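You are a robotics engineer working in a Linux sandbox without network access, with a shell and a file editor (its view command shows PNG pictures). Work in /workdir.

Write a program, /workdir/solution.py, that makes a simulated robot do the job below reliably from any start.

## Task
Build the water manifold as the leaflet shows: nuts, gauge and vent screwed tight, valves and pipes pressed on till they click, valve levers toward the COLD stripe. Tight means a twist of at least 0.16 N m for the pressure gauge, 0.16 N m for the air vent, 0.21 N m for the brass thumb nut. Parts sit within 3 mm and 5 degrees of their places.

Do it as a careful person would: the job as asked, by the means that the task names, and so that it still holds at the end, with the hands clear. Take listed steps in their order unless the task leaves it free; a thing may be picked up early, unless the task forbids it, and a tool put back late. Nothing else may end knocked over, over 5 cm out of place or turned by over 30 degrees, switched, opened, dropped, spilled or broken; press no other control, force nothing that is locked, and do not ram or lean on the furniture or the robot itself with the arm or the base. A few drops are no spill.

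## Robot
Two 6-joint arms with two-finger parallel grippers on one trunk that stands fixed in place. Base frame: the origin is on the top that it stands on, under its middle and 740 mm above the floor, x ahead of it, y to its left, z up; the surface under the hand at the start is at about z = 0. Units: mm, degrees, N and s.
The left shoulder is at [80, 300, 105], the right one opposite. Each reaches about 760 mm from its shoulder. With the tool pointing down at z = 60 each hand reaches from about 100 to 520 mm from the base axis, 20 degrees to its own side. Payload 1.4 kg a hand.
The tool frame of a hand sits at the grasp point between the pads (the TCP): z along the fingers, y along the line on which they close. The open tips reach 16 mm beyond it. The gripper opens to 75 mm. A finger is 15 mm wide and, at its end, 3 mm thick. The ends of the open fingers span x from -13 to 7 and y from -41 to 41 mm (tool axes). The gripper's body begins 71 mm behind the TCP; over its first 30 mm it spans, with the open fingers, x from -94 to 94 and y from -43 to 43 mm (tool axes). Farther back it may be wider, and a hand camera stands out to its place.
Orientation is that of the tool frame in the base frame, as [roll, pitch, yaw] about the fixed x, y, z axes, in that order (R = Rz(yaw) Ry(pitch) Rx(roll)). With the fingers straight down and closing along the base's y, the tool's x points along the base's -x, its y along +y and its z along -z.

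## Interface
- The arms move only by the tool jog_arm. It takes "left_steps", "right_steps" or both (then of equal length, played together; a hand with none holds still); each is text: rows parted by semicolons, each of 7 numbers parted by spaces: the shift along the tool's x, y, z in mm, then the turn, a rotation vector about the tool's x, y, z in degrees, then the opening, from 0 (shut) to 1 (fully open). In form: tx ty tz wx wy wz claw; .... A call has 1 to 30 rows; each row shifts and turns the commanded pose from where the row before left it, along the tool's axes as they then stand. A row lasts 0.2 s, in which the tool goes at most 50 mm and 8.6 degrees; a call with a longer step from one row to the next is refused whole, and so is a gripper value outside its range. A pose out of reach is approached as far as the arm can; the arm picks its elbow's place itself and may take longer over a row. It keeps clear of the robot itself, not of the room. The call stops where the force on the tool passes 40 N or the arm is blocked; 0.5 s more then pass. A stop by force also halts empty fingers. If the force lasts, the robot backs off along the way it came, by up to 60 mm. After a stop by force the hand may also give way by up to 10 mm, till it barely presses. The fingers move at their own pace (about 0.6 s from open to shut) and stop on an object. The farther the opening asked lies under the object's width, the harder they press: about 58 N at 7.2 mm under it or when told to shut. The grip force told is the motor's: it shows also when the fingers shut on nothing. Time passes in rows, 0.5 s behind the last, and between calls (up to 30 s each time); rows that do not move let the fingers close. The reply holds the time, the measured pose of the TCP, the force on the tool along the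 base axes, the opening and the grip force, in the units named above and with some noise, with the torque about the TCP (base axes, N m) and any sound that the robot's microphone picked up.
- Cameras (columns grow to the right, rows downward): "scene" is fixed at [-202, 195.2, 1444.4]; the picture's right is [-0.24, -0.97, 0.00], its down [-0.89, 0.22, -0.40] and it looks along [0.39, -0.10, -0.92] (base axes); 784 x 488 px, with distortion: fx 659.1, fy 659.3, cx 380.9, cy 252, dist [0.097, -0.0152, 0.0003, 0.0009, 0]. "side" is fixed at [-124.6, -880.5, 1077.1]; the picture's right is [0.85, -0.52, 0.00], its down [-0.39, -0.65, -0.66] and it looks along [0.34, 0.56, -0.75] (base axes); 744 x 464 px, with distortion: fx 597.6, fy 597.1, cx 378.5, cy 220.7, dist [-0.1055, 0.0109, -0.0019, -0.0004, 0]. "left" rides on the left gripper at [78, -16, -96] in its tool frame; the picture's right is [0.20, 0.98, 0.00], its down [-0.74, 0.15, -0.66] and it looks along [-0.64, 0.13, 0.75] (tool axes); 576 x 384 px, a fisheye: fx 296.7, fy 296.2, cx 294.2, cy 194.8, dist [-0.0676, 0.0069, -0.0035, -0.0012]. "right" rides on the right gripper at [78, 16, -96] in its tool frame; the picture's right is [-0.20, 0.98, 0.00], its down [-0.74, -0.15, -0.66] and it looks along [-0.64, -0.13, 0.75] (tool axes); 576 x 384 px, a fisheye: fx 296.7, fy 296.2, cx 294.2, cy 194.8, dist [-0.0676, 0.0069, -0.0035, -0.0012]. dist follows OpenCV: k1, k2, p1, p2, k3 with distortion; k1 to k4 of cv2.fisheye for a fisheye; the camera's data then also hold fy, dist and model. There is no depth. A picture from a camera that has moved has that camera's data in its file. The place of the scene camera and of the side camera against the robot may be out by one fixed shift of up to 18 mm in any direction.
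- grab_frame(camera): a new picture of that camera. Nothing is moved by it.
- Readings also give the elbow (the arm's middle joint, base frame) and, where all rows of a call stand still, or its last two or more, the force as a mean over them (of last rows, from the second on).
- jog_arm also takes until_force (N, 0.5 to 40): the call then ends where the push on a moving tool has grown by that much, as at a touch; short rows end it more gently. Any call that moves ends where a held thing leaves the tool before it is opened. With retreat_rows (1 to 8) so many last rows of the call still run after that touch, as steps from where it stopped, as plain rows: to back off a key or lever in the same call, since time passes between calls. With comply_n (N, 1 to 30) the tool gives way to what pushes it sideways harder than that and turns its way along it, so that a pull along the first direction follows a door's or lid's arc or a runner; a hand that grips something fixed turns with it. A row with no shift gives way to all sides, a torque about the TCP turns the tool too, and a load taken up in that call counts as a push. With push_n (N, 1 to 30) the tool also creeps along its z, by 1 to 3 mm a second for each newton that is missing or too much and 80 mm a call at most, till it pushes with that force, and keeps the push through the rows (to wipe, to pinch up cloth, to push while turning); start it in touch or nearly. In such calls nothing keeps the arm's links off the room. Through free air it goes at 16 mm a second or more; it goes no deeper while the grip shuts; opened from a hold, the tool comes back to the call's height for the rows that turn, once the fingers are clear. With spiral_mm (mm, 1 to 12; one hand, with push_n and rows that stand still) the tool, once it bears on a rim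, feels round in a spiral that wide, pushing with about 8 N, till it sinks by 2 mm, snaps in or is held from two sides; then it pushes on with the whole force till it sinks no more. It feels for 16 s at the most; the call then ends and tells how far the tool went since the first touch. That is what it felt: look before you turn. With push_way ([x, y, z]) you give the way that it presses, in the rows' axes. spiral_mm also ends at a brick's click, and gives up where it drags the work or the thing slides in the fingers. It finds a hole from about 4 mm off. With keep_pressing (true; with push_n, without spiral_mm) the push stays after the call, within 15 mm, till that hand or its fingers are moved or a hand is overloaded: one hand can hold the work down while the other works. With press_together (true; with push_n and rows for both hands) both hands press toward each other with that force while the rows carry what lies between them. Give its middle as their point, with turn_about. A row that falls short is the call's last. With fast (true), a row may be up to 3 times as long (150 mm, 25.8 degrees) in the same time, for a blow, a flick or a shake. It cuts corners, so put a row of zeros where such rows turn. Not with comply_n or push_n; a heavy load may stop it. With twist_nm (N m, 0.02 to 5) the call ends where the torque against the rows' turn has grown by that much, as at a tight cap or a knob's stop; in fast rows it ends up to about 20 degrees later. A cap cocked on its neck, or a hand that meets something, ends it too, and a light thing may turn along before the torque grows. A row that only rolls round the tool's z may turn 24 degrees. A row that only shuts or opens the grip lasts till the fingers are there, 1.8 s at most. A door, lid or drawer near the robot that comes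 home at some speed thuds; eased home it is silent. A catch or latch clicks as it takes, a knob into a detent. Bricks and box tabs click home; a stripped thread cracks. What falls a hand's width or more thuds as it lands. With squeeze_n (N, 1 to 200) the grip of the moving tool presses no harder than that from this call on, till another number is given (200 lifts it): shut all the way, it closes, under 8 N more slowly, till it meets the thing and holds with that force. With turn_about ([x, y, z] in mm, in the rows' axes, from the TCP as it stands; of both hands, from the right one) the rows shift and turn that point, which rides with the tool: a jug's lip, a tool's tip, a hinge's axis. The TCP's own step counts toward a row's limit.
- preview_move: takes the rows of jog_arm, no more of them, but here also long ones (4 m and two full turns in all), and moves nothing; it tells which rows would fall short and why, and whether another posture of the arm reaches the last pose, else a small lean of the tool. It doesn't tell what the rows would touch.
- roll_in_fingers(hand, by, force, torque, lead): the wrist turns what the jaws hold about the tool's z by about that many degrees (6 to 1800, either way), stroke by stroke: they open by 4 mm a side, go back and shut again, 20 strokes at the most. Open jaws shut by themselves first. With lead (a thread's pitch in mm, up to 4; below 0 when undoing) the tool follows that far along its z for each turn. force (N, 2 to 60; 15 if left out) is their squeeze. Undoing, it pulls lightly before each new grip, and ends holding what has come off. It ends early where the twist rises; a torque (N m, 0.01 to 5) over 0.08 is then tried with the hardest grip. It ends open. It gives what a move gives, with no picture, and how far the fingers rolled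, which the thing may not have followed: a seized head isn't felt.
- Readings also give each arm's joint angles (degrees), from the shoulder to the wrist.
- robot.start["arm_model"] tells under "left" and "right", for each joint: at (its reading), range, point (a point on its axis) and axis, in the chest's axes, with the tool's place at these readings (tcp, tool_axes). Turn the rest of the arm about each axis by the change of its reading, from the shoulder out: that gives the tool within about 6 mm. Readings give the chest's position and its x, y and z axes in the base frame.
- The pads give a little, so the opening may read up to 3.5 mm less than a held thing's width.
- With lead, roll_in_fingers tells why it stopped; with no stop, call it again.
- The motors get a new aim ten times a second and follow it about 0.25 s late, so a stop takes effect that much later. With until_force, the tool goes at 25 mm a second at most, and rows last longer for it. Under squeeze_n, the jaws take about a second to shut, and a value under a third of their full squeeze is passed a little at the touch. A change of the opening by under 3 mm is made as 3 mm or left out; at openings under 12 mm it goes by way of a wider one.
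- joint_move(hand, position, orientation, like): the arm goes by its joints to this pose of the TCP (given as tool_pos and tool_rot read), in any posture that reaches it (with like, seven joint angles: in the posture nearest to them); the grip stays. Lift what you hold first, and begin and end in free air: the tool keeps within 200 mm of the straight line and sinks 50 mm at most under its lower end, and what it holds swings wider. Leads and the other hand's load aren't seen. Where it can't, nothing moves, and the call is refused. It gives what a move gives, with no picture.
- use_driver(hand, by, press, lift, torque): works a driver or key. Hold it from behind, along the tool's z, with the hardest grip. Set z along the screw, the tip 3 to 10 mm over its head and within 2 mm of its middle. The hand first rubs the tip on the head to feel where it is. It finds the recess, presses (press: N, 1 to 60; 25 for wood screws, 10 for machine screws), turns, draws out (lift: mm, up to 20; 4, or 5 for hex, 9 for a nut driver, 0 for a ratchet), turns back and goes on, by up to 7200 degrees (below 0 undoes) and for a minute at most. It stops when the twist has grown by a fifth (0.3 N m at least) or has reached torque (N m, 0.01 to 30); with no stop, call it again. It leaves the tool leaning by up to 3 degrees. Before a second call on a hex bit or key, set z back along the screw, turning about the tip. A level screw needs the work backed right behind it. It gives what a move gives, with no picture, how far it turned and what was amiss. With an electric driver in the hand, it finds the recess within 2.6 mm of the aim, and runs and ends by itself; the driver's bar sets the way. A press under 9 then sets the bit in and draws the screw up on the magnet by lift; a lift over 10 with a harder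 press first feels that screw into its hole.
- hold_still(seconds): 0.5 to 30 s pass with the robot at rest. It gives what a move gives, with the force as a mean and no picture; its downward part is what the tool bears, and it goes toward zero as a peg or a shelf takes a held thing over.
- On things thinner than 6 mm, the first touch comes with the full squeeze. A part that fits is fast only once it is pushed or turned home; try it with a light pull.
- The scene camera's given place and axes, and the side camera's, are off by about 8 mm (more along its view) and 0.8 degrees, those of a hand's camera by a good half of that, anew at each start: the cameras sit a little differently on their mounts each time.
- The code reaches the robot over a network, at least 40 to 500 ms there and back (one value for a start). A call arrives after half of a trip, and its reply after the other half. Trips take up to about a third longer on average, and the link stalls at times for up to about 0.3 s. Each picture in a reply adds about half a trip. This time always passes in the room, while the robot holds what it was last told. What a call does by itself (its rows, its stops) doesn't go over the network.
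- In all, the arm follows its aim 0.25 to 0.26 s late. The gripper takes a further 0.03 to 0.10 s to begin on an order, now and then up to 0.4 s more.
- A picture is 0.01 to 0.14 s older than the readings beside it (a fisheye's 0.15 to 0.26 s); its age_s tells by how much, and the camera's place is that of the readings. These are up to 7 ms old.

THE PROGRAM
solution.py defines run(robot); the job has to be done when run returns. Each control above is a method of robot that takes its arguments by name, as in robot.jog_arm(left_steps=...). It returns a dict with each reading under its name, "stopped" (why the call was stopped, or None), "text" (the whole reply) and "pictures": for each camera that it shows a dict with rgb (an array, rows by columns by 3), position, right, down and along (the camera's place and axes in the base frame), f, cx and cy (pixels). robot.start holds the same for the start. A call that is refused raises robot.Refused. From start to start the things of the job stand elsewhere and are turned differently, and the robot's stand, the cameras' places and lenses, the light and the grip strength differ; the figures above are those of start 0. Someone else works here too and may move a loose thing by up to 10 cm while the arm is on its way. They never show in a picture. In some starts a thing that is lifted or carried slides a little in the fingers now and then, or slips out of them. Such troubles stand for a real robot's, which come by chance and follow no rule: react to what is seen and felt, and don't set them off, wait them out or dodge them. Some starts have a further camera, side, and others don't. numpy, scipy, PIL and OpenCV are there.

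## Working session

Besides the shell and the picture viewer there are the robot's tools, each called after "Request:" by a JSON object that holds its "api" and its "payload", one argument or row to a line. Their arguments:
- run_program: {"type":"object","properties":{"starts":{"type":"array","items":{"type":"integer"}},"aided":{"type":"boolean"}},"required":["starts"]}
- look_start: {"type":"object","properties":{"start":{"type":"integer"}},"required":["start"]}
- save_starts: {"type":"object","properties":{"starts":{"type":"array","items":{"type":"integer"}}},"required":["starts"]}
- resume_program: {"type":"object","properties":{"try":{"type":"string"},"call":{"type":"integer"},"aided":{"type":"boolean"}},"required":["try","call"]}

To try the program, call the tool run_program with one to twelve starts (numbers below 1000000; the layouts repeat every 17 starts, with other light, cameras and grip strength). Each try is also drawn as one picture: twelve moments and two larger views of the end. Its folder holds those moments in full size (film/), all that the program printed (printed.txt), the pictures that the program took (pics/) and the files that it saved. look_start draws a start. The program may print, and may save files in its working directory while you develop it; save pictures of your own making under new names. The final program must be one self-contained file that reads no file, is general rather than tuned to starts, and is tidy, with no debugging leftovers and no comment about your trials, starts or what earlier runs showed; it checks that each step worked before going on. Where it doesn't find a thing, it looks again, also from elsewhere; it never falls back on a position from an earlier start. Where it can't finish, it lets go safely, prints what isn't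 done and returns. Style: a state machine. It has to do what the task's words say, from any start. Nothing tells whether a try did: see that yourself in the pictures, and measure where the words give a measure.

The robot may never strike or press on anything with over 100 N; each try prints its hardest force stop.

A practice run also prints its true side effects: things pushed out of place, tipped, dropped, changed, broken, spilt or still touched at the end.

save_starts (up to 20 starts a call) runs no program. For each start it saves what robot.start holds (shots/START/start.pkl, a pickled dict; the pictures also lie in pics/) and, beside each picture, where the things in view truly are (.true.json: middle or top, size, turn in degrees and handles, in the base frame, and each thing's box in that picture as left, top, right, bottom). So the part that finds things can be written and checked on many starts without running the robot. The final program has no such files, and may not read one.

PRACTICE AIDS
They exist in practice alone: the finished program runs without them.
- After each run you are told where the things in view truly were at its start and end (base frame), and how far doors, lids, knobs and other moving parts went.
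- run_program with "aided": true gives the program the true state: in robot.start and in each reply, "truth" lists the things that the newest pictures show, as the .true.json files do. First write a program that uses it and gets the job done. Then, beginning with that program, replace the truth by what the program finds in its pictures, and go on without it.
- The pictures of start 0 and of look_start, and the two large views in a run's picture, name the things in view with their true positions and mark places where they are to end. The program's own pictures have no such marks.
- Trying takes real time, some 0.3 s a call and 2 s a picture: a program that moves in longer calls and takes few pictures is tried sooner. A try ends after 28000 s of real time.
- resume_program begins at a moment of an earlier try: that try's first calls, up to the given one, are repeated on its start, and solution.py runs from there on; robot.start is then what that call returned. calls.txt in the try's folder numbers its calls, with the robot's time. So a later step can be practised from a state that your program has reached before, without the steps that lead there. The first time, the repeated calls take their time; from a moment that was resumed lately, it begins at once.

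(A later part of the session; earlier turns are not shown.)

```bash
cd /workdir && cat src/10_skills.py src/11_joints.py
```

```text
# ------------------------------------------------------------------- moving, looking, gripping

SLIDES = np.array([twist([x, 0, z, 0, angle, 0])
                   for x, z, angle in grid(range(-9, 10, 3), range(-6, 16, 3), range(-24, 25, 6))])


@dataclass
class Hold:
    """A part between the fingers of a hand, with its pose in the tool's frame and how well it shows."""
    hand: Hand
    part: Part
    grasp: np.ndarray
    width: float
    score: float = 1.0
    span: float = 0.0

    @property
    def pose(self):
        return self.hand.tool @ self.grasp

    @property
    def empty(self):
        return self.hand.width < 0.5 * self.width

    def tool_for(self, pose):
        return pose @ inv(self.grasp)


class Crew:
    """Both hands at the bench. Only one is busy at a time, while the other waits high up."""

    def __init__(self, robot):
        self.robot, self.bench = robot, Bench()
        self.hands = [Hand(robot, name) for name in SIDE]
        self.busy, self.hold, self.floor = self.hands[0], None, 130.0
        self.chance, self.plate_confirmed = np.random.default_rng(0), False

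    def other(self, hand):
        return self.hands[hand is self.hands[0]]

    def terrain(self, hand, without=()):
        return Terrain(self.bench.heights(without), hand.arm, self.floor)

    def load(self, hand):
        return apply(self.hold.grasp, self.hold.part.kind.hull) if self.hold and self.hold.hand is hand else None

    def go(self, hand, q, opening=None):
        """Takes an arm to a posture by a free way, where its fingers are to have the given opening."""
        if q is not PARKED:
            self.park(self.other(hand))
            self.busy = hand
        terrain, load = self.terrain(hand), self.load(hand)
        if opening is not None and (terrain.admits(hand.q[None], opening, NEAR)[0] or opening < hand.opening):
            hand.opening = opening
        width = round(hand.width) if load is not None else hand.opening
        path = find_path(terrain, hand.q, q, width, load)
        if path is None:
            raise Setback(f"the {hand.name} arm has no free way")
        hand.follow(path, lambda postures: terrain.admits(postures, width, ROOMY, load))
        if opening is not None and hand.opening != opening:
            hand.set_opening(opening)

    def park(self, hand):
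        if np.abs(hand.q - PARKED).max() > 8:
            self.go(hand, PARKED)

    def go_above(self, hand, tool, opening=None):
        """Goes to just short of a pose that is to be reached with a run-up. Empty fingers open fully if they can."""
        q = hand.joints_for(tool, -1.0) - DOWNWARD * FRICTION_LEAD * RUN_UP[0]
        q = np.clip(q, LIMITS[:, 0] + 1.5, LIMITS[:, 1] - 1.5)
        if opening is not None and self.terrain(hand).admits(q[None], FULL_OPENING, NEAR)[0]:
            opening = FULL_OPENING
        self.go(hand, q, opening)

    def go_and_face(self, hands, target, distances, steepness, bearing=None):
        """Points the camera of the first of these hands that can at a target, and returns that hand."""
        heights = self.bench.heights()
        for distance, hand in itertools.product(distances, hands):
            q, steep = viewpoints(hand.arm, target, distance)
            load, terrain = self.load(hand), Terrain(heights, hand.arm, self.floor)
            ok = terrain.admits(q, FULL_OPENING, WIDE, load) & (margin(q) > 4) & (steep < 62)
            if ok.any():
                q, eyes = q[ok], (hand.arm.frames(q[ok])[-1] @ hand.mount)[:, :3, 3]
                sight = target + unit(eyes - target)[:, None] * np.arange(40, 160, 10)[:, None]
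                cost = (8 * np.abs(steep[ok] - steepness) + 0.1 * travel_cost(q, hand.q)
                        + 400 * (heights[cells(sight[..., :2])] > sight[..., 2]).any(1))
                if bearing is not None:
                    cost += 4 * np.abs(wrap(heading(target - eyes) - heading(target - shoulder(hand.side)) - bearing))
                self.go(hand, q[cost.argmin()], FULL_OPENING if load is None else None)
                return hand
        return None

    def go_exploring(self):
        """Takes a camera to where it sees most of what is of interest. Returns its hand, if there is any such."""
        chart, heights, best = self.bench.chart, self.bench.heights(), (1.2, None, None)
        interest = cv2.blur(chart.interest * (heights[::CHART_STEP, ::CHART_STEP] < 170), (4, 4))[::4, ::4]
        points, weights = CHART[::4, ::4][interest > 0.04], interest[interest > 0.04] ** 1.5
        for hand in self.hands if len(points) else ():
            q = np.vstack([self.chance.uniform([-110, -40, 30, 0, 30, -115], [110, 50, 140, 86, 150, 115], (2500, 6)),
                           viewpoints(hand.arm, points[weights.argmax()], 300)[0][::3]])
            q = q[Terrain(heights, hand.arm, self.floor).admits(q, FULL_OPENING, ROOMY)][-900:]
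            if len(q):
                gains = hand.coverage(q, points) @ weights
                gains /= 1 + travel_cost(q, hand.q) / 3000 + 0.5 * (hand is not self.busy)
                best = max(best, (gains.max(), hand, q[gains.argmax()]), key=lambda option: option[0])
        _, hand, q = best
        if hand is not None:
            chart.interest *= 1 - 0.5 * np.vstack([hand.coverage(q[None], row) for row in CHART])
            self.go(hand, q, FULL_OPENING)
        return hand

    def overview(self, picture):
        """The view of the fixed camera, in which the robot is left out."""
        view = View(picture, given_pose(picture), wood_tone([picture["rgb"]]))
        view.cover = [(STAND, np.eye(4))] + [body for hand in self.hands for body in arm_bodies(hand.side, hand.q)]
        return view

    def view_of(self, hand, picture, q, slack):
        view = hand.view_of(picture, q, slack)
        view.cover += [(STAND, np.eye(4)), *arm_bodies(-hand.side, PARKED)]
        return view

    def look(self, hand):
        """A new view from a hand's camera, in which a part that the hand holds has been found anew."""
        view = self.view_of(hand, hand.picture(), hand.q, hand.slack)
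        if self.load(hand) is not None:
            self.feel(view)
            view.cover.append((self.hold.part.kind.solids, self.hold.pose))
        return view

    def feel(self, view):
        """Measures how the held part sits between the fingers, where it may have slid."""
        hold, kind, tool = self.hold, self.hold.part.kind, self.hold.hand.tool
        if hold.empty:
            raise Setback(f"the {kind.name} has slipped out")
        others = self.bench.bodies()

        def fitted(pose):
            lever = np.eye(6)
            lever[:3, 3:] = np.radians(np.cross(np.eye(3), apply(inv(pose), tool[:3, 3])).T)
            prior = lever.T @ belief(pose, (2.0, 0.6, 2.0), (1.5, 2.0, 1.5), tool) @ lever
            return fit(view, kind.solids, pose, prior, others, (12, 7, 4, 2, 2))

        found = fitted(hold.pose)
        if found.score < min(hold.score - 0.08, 0.55):
            poses = tool @ SLIDES @ hold.grasp
            votes = Evidence(view).weigh(kind, poses)[0][:, 0]
            slid = max((fitted(pose) for pose in poses[np.argsort(-votes)[:9:3]]), key=lambda each: each.score)
            found = slid if slid.score > found.score + 0.08 else found
        hold.grasp, hold.score = inv(tool) @ found.pose, found.score

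    def take(self, hand, part, grip, terrain):
        """From just above a part, goes down, shuts the fingers on it and lifts it."""
        kind, width = part.kind, part.kind.widths[grip]
        planned = part.pose @ kind.grips[grip]
        tool, above = shift(z=-part.sunk) @ planned, hovering(hand.arm, planned, top_of(kind, part.pose))
        hand.opening = widest_opening(terrain, planned, width)
        hand.settle(above, 2.0, 2)
        blocked = hand.glide(tool) or hand.tool[2, 3] - tool[2, 3] > 5
        off = untwist(inv(hand.tool) @ tool) * [1, 0, 1, 0, 1, 0]
        if not blocked:
            hand.set_opening(0)
        if blocked or not -5 < hand.width - width < 4:
            part.quality = 0.0
            self.withdraw(hand, widest_opening(terrain, planned, max(width, hand.width * (not blocked))), above)
            raise Setback(f"the fingers did not get hold of the {kind.name}")
        self.bench.loose.remove(part)
        self.hold = Hold(hand, part, twist(off) @ inv(kind.grips[grip]), hand.width)
        hand.carry(kind.weight, apply(self.hold.grasp, kind.middle))
        clear = lifted(tool, draw_of(part)) if part.hole else above
        part.hole = None
        if hand.glide(clear, 12, rest=True):
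            raise Setback(f"the {kind.name} does not come up")

    def withdraw(self, hand, opening, above):
        """Opens the fingers gently and lifts them clear."""
        hand.relax()
        hand.set_opening(opening)
        hand.carry(0.0, np.zeros(3))
        hand.glide(above, 10, rest=True)

    def release(self, without=()):
        """Lets go of the held part where it is."""
        hand, kind, width, pose = self.hold.hand, self.hold.part.kind, self.hold.width, self.hold.pose
        self.hold = None
        opening = widest_opening(self.terrain(hand, without), lifted(hand.tool, GRIP_SLACK), width)
        self.withdraw(hand, opening, hovering(hand.arm, hand.tool, top_of(kind, pose)))

    def let_go(self):
        """Lowers a part that is still held onto whatever is under it, and opens the fingers."""
        if self.hold is not None:
            hand, points = self.hold.hand, apply(self.hold.pose, self.hold.part.kind.hull)
            fall = (points[:, 2] - self.bench.heights()[cells(points[:, :2])]).min()
            hand.glide(shift(z=-max(fall, 0)) @ hand.tool, 10)
            self.release()

    def set_down(self, pose, rest):
        """Takes the held part to a pose on the table, after a look that the place is free, and lets go."""
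        hold, hand, part = self.hold, self.hold.hand, self.hold.part
        self.go_above(hand, leaned(hand.arm, lifted(hold.tool_for(pose), 12)))
        self.bench.absorb(self.look(hand), 260)
        if grown(self.bench.heights(), 8)[cells(apply(pose, part.kind.hull)[:, :2])].max() > 1:
            raise Setback(f"the place for the {part.kind.name} is not free")
        hand.settle(lifted(hold.tool_for(pose), 7), 3.0, 1)
        hand.glide(lifted(hold.tool_for(pose), -1.5), 4)
        stays = np.allclose(pose, rest)
        part.move(shift(*(hold.pose - pose)[:2, 3]) @ rest, SURE if stays else 0.0)
        self.bench.loose.append(part)
        self.release([part])


# ------------------------------------------------------------------------- making the joints

OFFSETS = grid(*[np.arange(-6, 6.1, 0.5)] * 2)
PRESSES, THUMB_PRESSES = (22.0, 29.0, 36.0), (26.0, 34.0, 50.0)
LONGEST_STROKE, TIGHTENING = 205.0, 2.2


class Groping:
    """Where a hole may lie about the place at which it was seen, given where a part has not gone in."""

    def __init__(self, play, sight):
        along = OFFSETS @ unit(sight[:2])
        spread = (along / 1.5) ** 2 + (norm(OFFSETS) ** 2 - along ** 2) / 1.1 ** 2
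        self.play, self.chances = play, (1 + spread / 4) ** -3.0

    def best(self):
        return OFFSETS[(sigmoid((self.play - norm(OFFSETS[:, None] - OFFSETS)) / 0.45) @ self.chances).argmax()]

    def missed(self, offset):
        self.chances *= 1 - 0.85 * sigmoid((self.play - norm(OFFSETS - offset)) / 0.35)


class Fitter(Crew):
    """A crew that can bring parts onto their seats and make them fast."""

    def sight_seat(self, view, step):
        """A step's seat as a close view has it, which is what counts for the hand that took the view."""
        bench = self.bench
        found = fit(view, bench.assembly([step]), bench.plate, belief(bench.plate, (3, 3, 1.5), (0.3, 0.3, 0.8)),
                    [part.body for part in bench.loose], (12, 7, 4, 2, 2))
        if found.score < 0.36:
            if not self.plate_confirmed:
                raise Astray("the plate is not where it was")
            return bench.plate @ step.seat
        bench.plate = levelled(bench.plate @ twist(0.4 * untwist(inv(bench.plate) @ found.pose)))
        if step.carrier is None:
            return found.pose @ step.seat
        kind, carrier = step.carrier.kind, found.pose @ step.carrier.seat
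        prior = belief(carrier, (0.5, 0.5, 0.15), (0.1, 0.1, 2.0 if kind.radius < 50 else 0.15))
        rest = [(bench.assembly([step, step.carrier]), found.pose)]
        refined = fit(view, kind.solids, carrier, prior, rest, (5, 3, 2))
        return (refined.pose if refined.score > 0.4 else carrier) @ inv(step.carrier.seat) @ step.seat

    def see_placed(self, step):
        """What the busy hand's camera makes of a placed part."""
        view = self.look(self.busy)
        pose = self.sight_seat(view, step) @ shift(z=step.rise)
        prior = belief(pose, (1.5, 1.5, 3.0), (1.0, 1.0, 4.0))
        found = fit(view, step.kind.solids, pose, prior, self.bench.bodies([step]), (8, 5, 3, 2))
        return Sighting(Evidence(view), step.kind, found), untwist(inv(pose) @ found.pose)

    def foot(self, seat):
        """Where the held part's foot is, from its seat along the world's axes."""
        return (self.hold.pose - seat)[:3, 3]

    def peck(self, joint, seat, groping):
        """Tries once to lower the held part onto its seat. Returns the seat as felt, or None."""
        hand, offset = self.hold.hand, groping.best()
        tool = shift(*offset) @ self.hold.tool_for(seat)
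        hand.settle(shift(z=joint.entry + 3) @ tool, 1.2, 2)
        hand.glide(shift(z=joint.probe) @ tool, 3.5)
        foot = self.foot(seat)
        groping.missed(foot[:2])
        if foot[2] < joint.caught:
            return shift(*foot[:2]) @ seat
        self.back_off(joint, tool)
        return None

    def back_off(self, joint, tool):
        self.hold.hand.glide(leaned(self.hold.hand.arm, shift(z=joint.entry + 8) @ tool), 6)

    def lay(self, step, seat):
        """Lowers a part that is in its guides all the way. Tells whether it stays on its seat."""
        self.hold.hand.glide(shift(z=-2) @ self.hold.tool_for(seat), 5)
        step.fast = self.foot(seat)[2] < 8
        return step.fast

    def bear_down(self, hand, point, forces, slipped):
        """Presses harder and harder at a point of the tool until something clicks, and tells whether it did."""
        clicks, last = hand.clicks, 4.0
        for force in forces:
            stopped = hand.exert(-UP * np.linspace(last, force, 5)[1:, None], point)
            last = force
            if stopped or hand.clicks > clicks or slipped():
                break
        if not stopped:
            hand.exert(-UP * np.linspace(last, 0, 3)[1:, None], point)
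        return hand.clicks > clicks

    def press(self, step, seat):
        """Presses the held part home."""
        hand, clicks = self.hold.hand, self.hold.hand.clicks
        hand.glide(shift(z=1) @ self.hold.tool_for(seat), 4)
        point = apply(self.hold.grasp, step.kind.middle * UP)
        step.fast = hand.clicks > clicks or self.bear_down(hand, point, PRESSES, lambda: self.foot(seat)[2] < -6)
        return True

    def face_thread(self, step):
        """Turns the held part's frame to where the longest first stroke begins."""
        hold, seat = self.hold, self.bench.plate @ step.seat @ shift(z=step.rise)
        start, span = longest_arc(self.terrain(hold.hand), seat, inv(hold.grasp), hold.width,
                                  top_of(step.kind, seat), step.joint.entry + 6 - step.rise)
        hold.grasp, hold.span = hold.grasp @ turn("z", -start), np.clip(span, 10, LONGEST_STROKE)

    def screw_on(self, step, seat):
        """Gives the held part its first turn, and tells by a light pull whether the thread has taken it."""
        hold, hand = self.hold, self.hold.hand
        turns = np.linspace(0, hold.span, int(hold.span / 8) + 2)
        hand.sweep(hold.tool_for(shift(z=step.rise) @ seat @ turn("z", -turns)), 3.0)
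        before = hand.tool
        if hold.span > 140:
            hand.glide(leaned(hand.arm, shift(z=6.5) @ before), 3)
            if hand.tool[2, 3] - before[2, 3] > 3.8:
                hand.glide(leaned(hand.arm, shift(z=step.joint.entry + 8 - step.rise) @ before), 6)
                raise Setback(f"the thread has not taken the {step.kind.name}")
        step.turned = hold.span
        return True

    def face_step(self, hand, step, above, opening):
        """Goes above a placed part with empty fingers, and returns its seat as seen from there."""
        self.go_above(hand, above, opening)
        seat = self.sight_seat(self.look(hand), step)
        hand.opening = opening
        return seat

    def thumb(self, step):
        """Presses a placed part home from above, with the tips of the shut fingers."""
        yaw, tilt = grid(range(0, 360, 15), (0, 8, 16, 24, 32)).T
        holds = shift(z=step.kind.top) @ turn("z", yaw) @ turn("y", 180 - tilt) @ shift(*-FINGERTIP)
        tools = self.bench.plate @ step.seat @ holds
        costs = np.array([pose_costs(self.terrain(hand, [step]), tools, 0.0, 0.0, step.joint.entry + 4)
                          + tilt / 6 + 3 * (hand is not self.busy) for hand in self.hands])
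        if costs.min() >= NEVER:
            raise Setback(f"no finger gets onto the {step.kind.name}")
        k, best = np.unravel_index(costs.argmin(), costs.shape)
        hand, lift = self.hands[k], shift(z=step.joint.entry + 4)
        tool = self.face_step(hand, step, lift @ tools[best], 0) @ holds[best]
        hand.settle(lift @ tool, 1.5, 2)
        clicks = hand.clicks
        hand.glide(tool, 4)
        step.fast = hand.clicks > clicks or self.bear_down(hand, FINGERTIP, THUMB_PRESSES, lambda: False)
        hand.glide(lift @ tool, 8, rest=True)
        hand.set_opening(opening_for(30, WIDE_GAP))

    def best_strokes(self, step):
        """The hand and the hold that turn a placed part the farthest at a stroke, and that arc."""
        kind, options = step.kind, []
        seat = self.bench.plate @ step.seat @ shift(z=GRIP_SLACK)
        for hand in self.hands:
            terrain = self.terrain(hand, [step])
            for hold, width in zip(kind.grips, kind.widths):
                if tilt_of(hold) < 21:
                    start, span = longest_arc(terrain, seat, hold, width, top_of(kind, seat) + step.rise, step.rise)
                    span = min(span, LONGEST_STROKE)
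                    merit = span - 3 * tilt_of(hold) + 10 * (hand is self.busy)
                    options += [(merit, hand, turn("z", start) @ hold, width, span)] * bool(span >= 30)
        if not options:
            raise Setback(f"no hand can turn the {kind.name}")
        return max(options, key=lambda option: option[0])[1:]

    def screw_down(self, step):
        """Runs a placed part down its thread, stroke by stroke, and tightens it."""
        hand, hold, width, span = self.best_strokes(step)
        terrain, angles = self.terrain(hand, [step]), np.linspace(0, span, int(span / 8) + 2)

        def tools(seat, turns):
            return shift(z=step.rise) @ seat @ turn("z", -turns) @ hold

        def above(tool):
            return hovering(hand.arm, tool, top_of(step.kind, seat) + step.rise)

        seat = self.bench.plate @ step.seat
        opening = min(widest_opening(terrain, lifted(tool, GRIP_SLACK), width) for tool in tools(seat, angles))
        seat = seen = self.face_step(hand, step, above(tools(seat, 0.0)), opening)
        hand.settle(above(tools(seat, 0.0)), 1.8, 2)
        try:
            hand.glide(tools(seat, 0.0))
            for _ in range(int(360 * (step.joint.turns + 3) / span) + 2):
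                hand.opening, begun = 0, 0.0
                if step.turned > 360 * (step.joint.turns - 0.5):
                    begun = self.tighten(hand, step, seat[:3, 3], width, span)
                    if step.fast:
                        break
                stopped = hand.sweep(tools(seat, np.r_[begun, angles[angles > begun + 2], span]), 2.0,
                                     squeeze_n=410 / width)
                if abs(hand.width - width) > 5:
                    raise Setback(f"the {step.kind.name} is not between the fingers")
                reached = np.clip(wrap(heading(tools(seat, span / 2)[:3, 1]) - heading(hand.tool[:3, 1])) + span / 2,
                                  10, span)
                step.turned += reached - begun
                drift = (hand.tool @ inv(hold) - seat)[:2, 3] * (not stopped)
                seat = shift(*np.clip((seat - seen)[:2, 3] + 0.35 * drift, -4, 4)) @ seen
                hand.opening = opening
                hand.sweep(tools(seat, np.r_[np.linspace(reached, 6, int(reached / 15) + 2), 2, 0]), fast=True)
        finally:
            self.withdraw(hand, opening, above(hand.tool))

    def tighten(self, hand, step, centre, width, span):
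        """Twists with the hardest grip, by small steps, until the part stays or proves to run freely."""
        hand.set_opening(0)
        torque, total, firm = TIGHTENING * step.joint.torque, 0.0, 0
        for _ in range(14 * (abs(hand.width - width) < 5)):
            gave, left = hand.wring(centre, torque)
            total, firm = total + max(gave, 0.0), firm + 1 if left > 0.72 * torque else 0
            step.fast = firm >= 3
            if step.fast or total > span - 10 or total > 4 and left < 0.25 * torque:
                break
        step.turned += total
        return total
```

```bash
cd /workdir && cat src/12_machine.py; cat exp/lab.py
```

```text
# ------------------------------------------------------------------------- the state machine

MOST_SETBACKS, MOST_ROBOT_SECONDS, MOST_REAL_SECONDS = 16, 4300.0, 25000.0
KNOWN_FLOOR = 48.0


class State(enum.Enum):
    RISE = "take the hands up and chart the table with the fixed camera"
    SURVEY = "find the plate"
    CALIBRATE = "look at the plate from all round, to learn where the arms and cameras truly are"
    CHOOSE = "choose the next step of the leaflet and a part for it"
    SEARCH = "look where missing parts may lie"
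    INSPECT = "look closely at the chosen part"
    PICK = "take the chosen part"
    CARRY = "take the held part toward its seat, or to a stop on the table for another grip"
    ENTER = "bring the held part onto its seat"
    CHECK = "see that the part is on its seat"
    FASTEN = "screw or press a placed part home"
    RELOCATE = "find the plate again"
    RECOVER = "take stock after a setback"
    FINISH = "put down what is held, take the hands away and tell what is not done"
    END = "nothing more to do"


class Job:
    """Each state is run by the method of its name, which returns the next state."""

    def __init__(self, robot):
        self.robot, self.crew, self.began = robot, Fitter(robot), time.monotonic()
        self.bench = self.crew.bench
        self.troubles = (Setback, robot.Refused, ValueError, IndexError, cv2.error)
        self.step = self.part = self.route = self.groping = self.attempt = self.calibration = None
        self.overviews, self.shots, self.inspected = [], [], set()
        self.shown_plate = None
        self.setbacks = self.searches = self.picks = self.misses = 0

    def run(self):
        state = State.RISE
        while state is not State.END:
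            try:
                state = getattr(self, state.name.lower())()
            except self.troubles as trouble:
                print(f"Setback in state {state.name}: {trouble}")
                self.setbacks += 1
                state = State.RELOCATE if isinstance(trouble, Astray) else State.RECOVER
            if state is not State.END and self.exhausted():
                state = State.FINISH

    def exhausted(self):
        return (self.setbacks > MOST_SETBACKS or time.monotonic() - self.began > MOST_REAL_SECONDS
                or self.crew.busy.reply["time_s"] > MOST_ROBOT_SECONDS)

    def nearest_hands(self, place):
        return sorted(self.crew.hands,
                      key=lambda hand: norm(place - shoulder(hand.side)) - 60 * (hand is self.crew.busy))

    def rise(self):
        crew = self.crew
        self.overviews = [crew.overview(self.robot.start["pictures"]["scene"])]
        for hand in crew.hands:
            hand.follow([hand.q, raised(hand.q, 35), PARKED], lambda postures: True)
        self.overviews.append(crew.overview(self.robot.grab_frame(camera="scene")["pictures"]["scene"]))
        for view in self.overviews:
            self.bench.chart.note(view, [], 5.0)
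        self.bench.plate = self.shown_plate = spot_plate(self.overviews)
        return State.CHOOSE

    def survey(self):
        hand = self.crew.go_exploring()
        if hand is None:
            return self.search_anew()
        view = self.crew.look(hand)
        self.bench.chart.note(view, [])
        self.bench.plate = spot_plate([view])
        return State.CHOOSE

    def calibrate(self):
        crew, bench, centre = self.crew, self.bench, self.bench.plate[:3, 3]
        hand, *later = [hand for hand in self.nearest_hands(centre) if not hand.calibrated]
        shots, good = [], 0
        for bearing in np.arange(-90, 151, 60) + 25 * self.setbacks:
            if crew.go_and_face([hand], centre, (260, 340, 450), 25, bearing):
                shots.append((hand, hand.picture(), hand.q, hand.slack))
        hand.find_mount([shot[1] for shot in shots])
        if later:
            bench.plate = spot_plate(crew.view_of(*shot) for shot in shots[::2])
            if bench.plate is None:
                raise Setback("the plate is not where it seemed to be")
            self.calibration = Calibration(crew.hands, bench.plate)
        for shot in shots:
            view = crew.view_of(*shot)
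            found = fit_plate(view, PLATE.solids, self.calibration.plate)
            good += found.score > 0.66 and self.calibration.update(hand, *shot[2:], view, found)
        if good < 2 and self.setbacks < 2:
            raise Setback(f"the {hand.name} camera does not make out the plate")
        bench.plate, hand.calibrated = self.calibration.plate, True
        self.shots += shots
        if not later:
            self.chart_anew()
        return State.CHOOSE

    def chart_anew(self):
        """Goes through all pictures so far again, now that it is known from where they were taken."""
        bench = self.bench
        bench.chart = Chart()
        for view in self.overviews:
            if self.shown_plate is not None and gap(self.shown_plate, bench.plate)[0] < 60:
                view.pose = shift(*(bench.plate - self.shown_plate)[:3, 3]) @ view.pose
            bench.chart.note(view, bench.built(), 5.0)
        for shot in self.shots:
            bench.absorb(self.crew.view_of(*shot), 520)
        self.overviews, self.shots, self.setbacks = [], [], 0

    def choose(self):
        bench, todo = self.bench, [step for step in self.bench.steps if not step.done]
        if bench.plate is None:
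            return State.SURVEY
        if not all(hand.calibrated for hand in self.crew.hands):
            return State.CALIBRATE
        if not todo:
            return State.FINISH
        step = min(todo, key=lambda step: (step.panel, not step.placed, step.failures // 3,
                                           step.kind is VENT, -norm((bench.plate @ step.seat)[:2, 3])))
        self.step, self.picks = step, self.picks * (step is self.step)
        if step.placed:
            return State.CHECK if step.fast else State.FASTEN
        self.part = min(bench.parts(step.kind), default=None, key=lambda part: (
            part.failures // 2, not bench.on_plate(part), shoulder_range(part.centre) - 200 * part.quality))
        if self.crew.floor > KNOWN_FLOOR and any(bench.lacking(other.kind, SURE) > 0 for other in todo):
            return State.SEARCH
        self.crew.floor = KNOWN_FLOOR
        return State.SEARCH if bench.lacking(step.kind) > 0 else self.fetch()

    def fetch(self):
        part = self.part
        return State.PICK if part.quality >= SURE and part.kind.radius < 100 and not part.failures else State.INSPECT

    def search(self):
        bench, hand = self.bench, self.crew.go_exploring()
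        if hand is not None:
            bench.absorb(self.crew.look(hand), 560)
            return State.CHOOSE
        self.crew.floor = KNOWN_FLOOR
        if self.part is not None and (self.part.quality > 0 or not self.part.failures):
            return self.fetch()
        self.part = next((part for part in bench.loose if part not in self.inspected and part.failures < 2
                          and (part.quality < SURE or bench.lacking(part.kind) < 0)), None)
        return self.search_anew() if self.part is None else State.INSPECT

    def search_anew(self):
        self.searches += 1
        self.bench.chart.interest = 1.0 * in_workspace(CHART)
        return State.CHOOSE if self.searches < 4 else State.FINISH

    def inspect(self):
        crew, bench, part = self.crew, self.bench, self.part
        size = 60 * (part.kind.radius > 100 or part.hole is not None)
        hand = crew.go_and_face(self.nearest_hands(part.centre), part.centre, size + np.array([200, 250, 320, 400]),
                                15 + 12 * (part.failures % 2), 110 * part.failures if part.failures else None)
        if hand is not None and part in bench.absorb(crew.look(hand), 470):
            self.inspected.add(part)
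            return State.PICK if part.kind is self.step.kind else State.CHOOSE
        if part not in bench.loose:
            return State.CHOOSE
        if part.failures % 3 == 2 and not part.hole:
            bench.lose(part)
        raise Setback(f"the {part.kind.name} is not made out")

    def pick(self):
        crew, bench, part, kind = self.crew, self.bench, self.part, self.part.kind
        self.picks += 1
        if self.picks % 7 == 0:
            raise Setback(f"the {kind.name} gets no nearer to its seat")
        self.route = Route(bench, crew.hands, part, self.step, bold=part.failures > 3)
        choice = self.route.pick(crew.busy)
        if choice is None:
            if part in self.inspected:
                raise Setback(f"there is no way to grip the {kind.name}")
            return State.INSPECT
        hand, symmetry, grip = choice
        planned = part.pose @ symmetry @ kind.grips[grip]
        self.attempt = hand, planned
        crew.go_above(hand, hovering(hand.arm, planned, top_of(kind, part.pose)),
                      widest_opening(self.route.terrains[hand], planned, kind.widths[grip]))
        seen = part in bench.absorb(crew.look(hand), 240)
        if part not in bench.loose:
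            return State.CHOOSE
        if not seen and part not in self.inspected:
            return State.INSPECT
        part.turn_by(min(kind.symmetries, key=lambda S: gap(part.pose @ S @ kind.grips[grip], planned)[1]))
        tool = part.pose @ kind.grips[grip]
        terrain = crew.terrain(hand, self.route.ignored())
        if max(gap(tool, planned)) > 16 or pose_costs(
                terrain, lifted(tool, 1.0)[None], kind.widths[grip] - 3, 0.0, draw_of(part) - 3)[0] >= NEVER:
            self.inspected.add(part)
            return State.PICK
        self.inspected.discard(part)
        crew.take(hand, part, grip, terrain)
        self.groping, self.attempt, self.misses = None, None, 0
        return State.CARRY

    def carry(self):
        crew, hold, step = self.crew, self.crew.hold, self.step
        crew.look(hold.hand)
        unclear = hold.score < 0.3 and self.picks < 3
        stop, symmetry = self.route.put(hold.hand, hold.grasp, hold.width, self.misses < 3 and not unclear)
        hold.grasp = hold.grasp @ inv(symmetry)
        if stop is None:
            return State.ENTER
        self.attempt = hold.hand, hold.tool_for(stop[0])
        crew.set_down(*stop)
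        self.attempt = None
        return State.PICK if hold.part.quality >= SURE and not unclear else State.INSPECT

    def enter(self):
        crew, hold, step, joint = self.crew, self.crew.hold, self.step, self.step.joint
        self.misses += 1
        if joint.way == "screw":
            crew.face_thread(step)
        before, tool = hold.grasp, hold.tool_for(self.bench.plate @ step.seat)
        crew.go_above(hold.hand, leaned(hold.hand.arm, shift(z=joint.entry + 6) @ tool))
        view = crew.look(hold.hand)
        seat, (slid, swung) = crew.sight_seat(view, step), gap(before, hold.grasp)
        if slid > 4 or swung > 6:
            self.groping = None
            return State.CARRY
        if self.groping is None or slid > 1.5:
            self.groping = Groping(joint.play, seat[:3, 3] - view.eye)
        for _ in range(4):
            felt = crew.peck(joint, seat, self.groping)
            if felt is not None:
                if {"lay": crew.lay, "press": crew.press, "screw": crew.screw_on}[joint.way](step, felt):
                    step.placed = True
                    crew.release([step])
                    return State.CHECK
                crew.back_off(joint, hold.tool_for(felt))
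        raise Setback(f"the {step.kind.name} does not go onto its seat")

    def check(self):
        bench, step = self.bench, self.step
        sighting, _ = self.crew.see_placed(step)
        if sighting.refuted:
            step.placed, step.fast, step.turned, step.fastenings, self.part = False, False, 0.0, 0, None
            bench.drop(step.kind, sighting.centre)
            raise Setback(f"the {step.kind.name} is not on its seat")
        if not step.fast:
            return State.FASTEN
        return self.tick_off()

    def fasten(self):
        step = self.step
        step.fastenings += 1
        if step.fastenings > 3:
            return self.tick_off()
        (self.crew.screw_down if step.joint.way == "screw" else self.crew.thumb)(step)
        return State.CHECK

    def tick_off(self):
        bench, step = self.bench, self.step
        step.done, self.crew.plate_confirmed, self.part, bench.mishaps = True, False, None, []
        self.setbacks = self.searches = self.picks = 0
        if all(other.placed for other in bench.steps if other.kind is step.kind):
            for surplus in bench.parts(step.kind):
                bench.lose(surplus)
        return State.CHOOSE

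    def relocate(self):
        crew, bench, centre = self.crew, self.bench, self.bench.plate[:3, 3]
        hands = [crew.hold.hand] if crew.hold else self.nearest_hands(centre)
        hand = crew.go_and_face(hands, centre, (360, 430, 500), 25, 70 * (self.setbacks - 1))
        if hand is None:
            raise Setback("no camera gets a view of the plate")
        view = crew.look(hand)
        found = max((fit_plate(view, bench.assembly(), T) for T in (bench.plate, spot_plate([view])) if T is not None),
                    key=lambda each: each.score)
        if found.score < 0.42:
            raise Astray("the plate is not made out")
        bench.plate, crew.plate_confirmed = levelled(found.pose), True
        return State.RECOVER

    def recover(self):
        crew, bench, hold = self.crew, self.bench, self.crew.hold
        for failed in (self.step, self.part):
            if failed is not None:
                failed.failures += 1
        bench.mishaps += [self.attempt] * (self.attempt is not None)
        self.attempt = None
        if hold is not None:
            hold.hand.play([hold.hand.aim], rest=True)
            if not hold.empty:
                self.route = Route(bench, crew.hands, hold.part, self.step)
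                return State.CARRY
            bench.drop(hold.part.kind, hold.pose[:3, 3])
            crew.hold = None
            hold.hand.carry(0.0, np.zeros(3))
        if crew.busy.opening == 0:
            crew.busy.relax()
            crew.busy.set_opening(opening_for(crew.busy.width, 15))
        return State.CHOOSE

    def finish(self):
        crew = self.crew
        for action in (self.put_away, crew.let_go, *(functools.partial(crew.park, hand) for hand in crew.hands)):
            try:
                action()
            except self.troubles as trouble:
                print(f"Setback while clearing up: {trouble}")
        undone = [step for step in self.bench.steps if not step.fast]
        for step in undone:
            print(f"Not done: the {step.kind.name} of panel {step.panel} is not {'fast' if step.placed else 'fitted'}.")
        if not undone:
            print("The manifold is built.")
        return State.END

    def put_away(self):
        hold = self.crew.hold
        if hold is not None and not hold.empty:
            stop, symmetry = self.route.put(hold.hand, hold.grasp, hold.width, seat_allowed=False)
            hold.grasp = hold.grasp @ inv(symmetry)
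            self.crew.set_down(*stop)


def run(robot):
    Job(robot).run()


import pickle, os, re, traceback, resource
np.set_printoptions(precision=1,suppress=True,linewidth=200)
NOW=[0.0]; TRUTH=[None]; PICS=[0]; JOB=[None]
def say(*a):
    with open('say.txt','a') as f: f.write(f'[{NOW[0]:.0f}] '+' '.join(map(str,a))+'\n')
def put(name,e):
    with open(name+'.pkl','ab') as f: pickle.dump(e,f)
def remark(r): return [l for l in (r.get('text') or '').split('\n') if l and not l.startswith(('left_','right_','chest','time_s')) and 'joints allow' not in l]
def startno():
    m=re.search(r'start(\d+)',os.getcwd()); return int(m.group(1)) if m else int(os.environ.get('START',0))
def after(cls,name):
    def deco(f):
        old=getattr(cls,name)
        def new(s,*a,**k):
            r=old(s,*a,**k); f(s,r,*a,**k); return r
        setattr(cls,name,new)
    return deco
def r1(x): return np.round(np.asarray(x,float),1).tolist()
def caller():
    return [f.name for f in traceback.extract_stack()[:-2] if f.name not in ('new','run','<module>','play','steer','wrapped','logged')][-5:]
@after(Hand,'note')
def _(s,_r,reply):
    NOW[0]=reply['time_s']; rm=remark(reply)
    put('trace',dict(hand=s.name,aim=s.aim,q=s.q,tool=s.tool,opening=s.opening,r={k[len(s.name)+1:]:v for k,v in reply.items() if k.startswith(s.name)},t=NOW[0],text=rm,stopped=reply['stopped'],by=caller()))
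    if reply['stopped'] or any('heard' in l for l in rm): say('   !',caller()[-3:],' | '.join(rm)[:160])
LAST=[None]
def flush():
    if LAST[0] is not None: put('log',LAST[0]); LAST[0]=None
def picture(s):
    if not s.rested: s.play([s.aim])
    g=s.robot.grab_frame(camera=s.name); p=g['pictures'][s.name]; TRUTH[0]=g.get('truth') or TRUTH[0]; flush(); PICS[0]+=1; B=JOB[0].bench; h=JOB[0].crew.hold
    LAST[0]=dict(n=PICS[0],tag=' '.join(caller()[-3:]),hand=s.name,pic=p,q=s.q,slack=s.slack,width=s.width,truth=TRUTH[0],tool=s.tool,mount=s.mount,tone=s.tone,t=NOW[0],bodies=[],
        chart=np.array([B.chart.seen,B.chart.wood,B.chart.ridges,B.chart.stood_on],np.float16),errors=JOB[0].calibration and JOB[0].calibration.state,plate=B.plate,rack=B.rack,loose=[(x.kind.name,x.pose,x.quality,x.hole) for x in B.loose],steps=[(x.placed,x.fast,x.turned) for x in B.steps],hold=h and (h.part.kind.name,h.grasp,h.score),step=JOB[0].step and B.steps.index(JOB[0].step))
    return p
Hand.picture=picture
KINDS=[PLATE,CLAMP,NUT,GAUGE,VENT,*BARS.values(),*VALVES.values(),*PIPES.values()]
_fit=fit; FITS=[]
def fit(view,solids,T,*a,**k):
    f=_fit(view,solids,T,*a,**k); name=next((k.name for k in KINDS if k.solids is solids),'assembly'); FITS.append((name,round(f.score,2),f.count)); del FITS[:-4]
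    if LAST[0] and view.rgb is LAST[0]['pic']['rgb']: LAST[0]['bodies'].append((name,f.pose,f.score,f.count))
    return f
def logged(name):
    old=getattr(Job,name)
    def wrapped(s):
        c=time.process_time(); JOB[0]=s
        if name not in ('choose','search'): say(name.upper(),(f'{s.bench.steps.index(s.step)}:{s.step.kind.name}' if s.step else ''),(r1(s.part.centre),round(float(s.part.quality),2)) if s.part and name in ('pick','inspect') else '')
        try: return old(s)
        except Exception as e:
            say('  ##',type(e).__name__,e,'' if isinstance(e,Setback) else traceback.format_exc()); raise
        finally:
            if time.process_time()-c>8 and not os.environ.get('START'): say('   cpu',round(time.process_time()-c))
    setattr(Job,name,wrapped)
for _s in State:
    if _s is not State.END: logged(_s.name.lower())
@after(Calibration,'update')
def _(s,r,hand,q,slack,view,found):
    if not r or found.score<.75: say('   calib',hand.name,r,round(found.score,2))
@after(Job,'chart_anew')
def _(s,r): say('   plate',r1(s.calibration.state[24:]),'errors',r1(s.calibration.state[:24])); stock(s.bench)
def stock(B): say('   stock',', '.join(f'{p.kind.name} {p.centre.round().astype(int).tolist()} {p.quality:.2f}' for p in B.loose if not p.hole),'| rack',B.rack is not None)
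@after(Job,'search')
def _(s,r):
    say('SEARCH',s.crew.busy.name,'lacking',[k.name for k in KINDS[1:] if s.bench.lacking(k,SURE)>0],'->',r.name)
    if r is not State.CHOOSE or not any(s.bench.lacking(k,SURE)>0 for k in KINDS[1:]): stock(s.bench)
@after(Route,'pick')
def _(s,r,busy):
    if r: t=s.part.pose@r[1]@s.kind.grips[r[2]]; say('   route',r[0].name,'grip',r[2],'tilt',round(tilt_of(t)),'finish',round(min(s.finish[r[0]][r[2]],999)),'onward',round(min(s.onward[r[0]][r[2]],999)))
@after(Route,'put')
def _(s,r,*a,**k):
    if r[0] is not None: say('   stop at',r1(r[0][0][:3,3]))
_feel=Crew.feel
def feel(s,view):
    g=s.hold.grasp; _feel(s,view); m=s.hold.part.kind.middle; say(f'   #{PICS[0]} feel {s.hold.score:.2f}',r1(apply(s.hold.grasp,m)-apply(g,m)),r1(untwist(s.hold.grasp@inv(g))[3:]))
Crew.feel=feel
@after(Crew,'take')
def _(s,r,hand,part,*a): say(f'   #{PICS[0]} took q{part.quality:.2f}',r1(part.centre),'width',hand.width,'F',r1(hand.reading('wrist_force')))
@after(Fitter,'sight_seat')
def _(s,r,view,step): say(f'   #{PICS[0]} seat',FITS[-2 if step.carrier else -1:],r1(untwist(inv(s.bench.plate@step.seat)@r)))
@after(Fitter,'see_placed')
def _(s,r,step):
    say(f'   placed? fit {r[0].fit.score:.2f} n{r[0].fit.count} share {r[0].share:.2f} vis {r[0].visible:.2f}',r1(r[1]),'turned',round(step.turned),'fast',step.fast)
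    if TRUTH[0]:
        P=[t for t in TRUTH[0] if 'backplate' in t['name']]; ts=[t for t in TRUTH[0] if step.kind.name.split()[-1] in t['name']]
        if P and ts:
            c=apply(s.bench.plate@step.seat,step.kind.middle); t=min(ts,key=lambda t:norm(c-t['centre'])); T=shift(*P[0]['centre'][:2])@turn('z',P[0]['yaw'])
            say('   truth',t['name'],r1(apply(inv(T),t['centre'])),round(wrap(t['yaw']-P[0]['yaw'])),t['tilt'],t['foot_top_z'],'plate',P[0]['centre'][:2],P[0]['yaw'])
@after(Groping,'missed')
def _(s,r,offset):
    c=JOB[0].crew; say('   peck',r1(FOOT[0]),'tilt',round(tilt_of(c.hold.hand.tool)),'F',r1(c.hold.hand.reading('wrist_force')))
FOOT=[None]
@after(Fitter,'foot')
def _(s,r,seat): FOOT[0]=r
@after(Fitter,'lay')
def _(s,r,step,seat): say('   laid',r,r1(FOOT[0]))
@after(Hand,'exert')
def _(s,r,forces,point,**k): say('   exert',round(-forces[-1][2]),'tool',r1(s.tool[:3,3]),'F',r1(s.reading('wrist_force')))
@after(Fitter,'press')
def _(s,r,step,seat): say('   pressed',step.fast,r1(s.foot(seat)))
@after(Fitter,'thumb')
def _(s,r,step): say('   thumbed',step.fast)
@after(Fitter,'screw_on')
def _(s,r,step,seat): say('   screwed on',s.hold.span,r1(s.foot(seat)))
@after(Fitter,'best_strokes')
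def _(s,r,step): say('   strokes',r[0].name,'tilt',round(tilt_of(r[1])),'span',r[3])
@after(Hand,'sweep')
def _(s,r,tools,push=0,**k):
    if push: say('   stroke lag',round(wrap(heading(s.tool[:3,1])-heading(tools[-1][:3,1])),1),'off',r1((s.tool-tools[-1])[:3,3]),'w',s.width,'turned',round(JOB[0].step.turned),'M',s.reading('moment')[2])
@after(Hand,'wring')
def _(s,r,centre,torque): say(f'   wring {torque:.2f} gave {r[0]:.1f} left {r[1]:.2f} M',s.reading('moment')[2])
@after(Job,'finish')
def _(s,r): flush(); say('END cpu',round(time.process_time()),'MB',resource.getrusage(0).ru_maxrss//1024,'pics',PICS[0])
```

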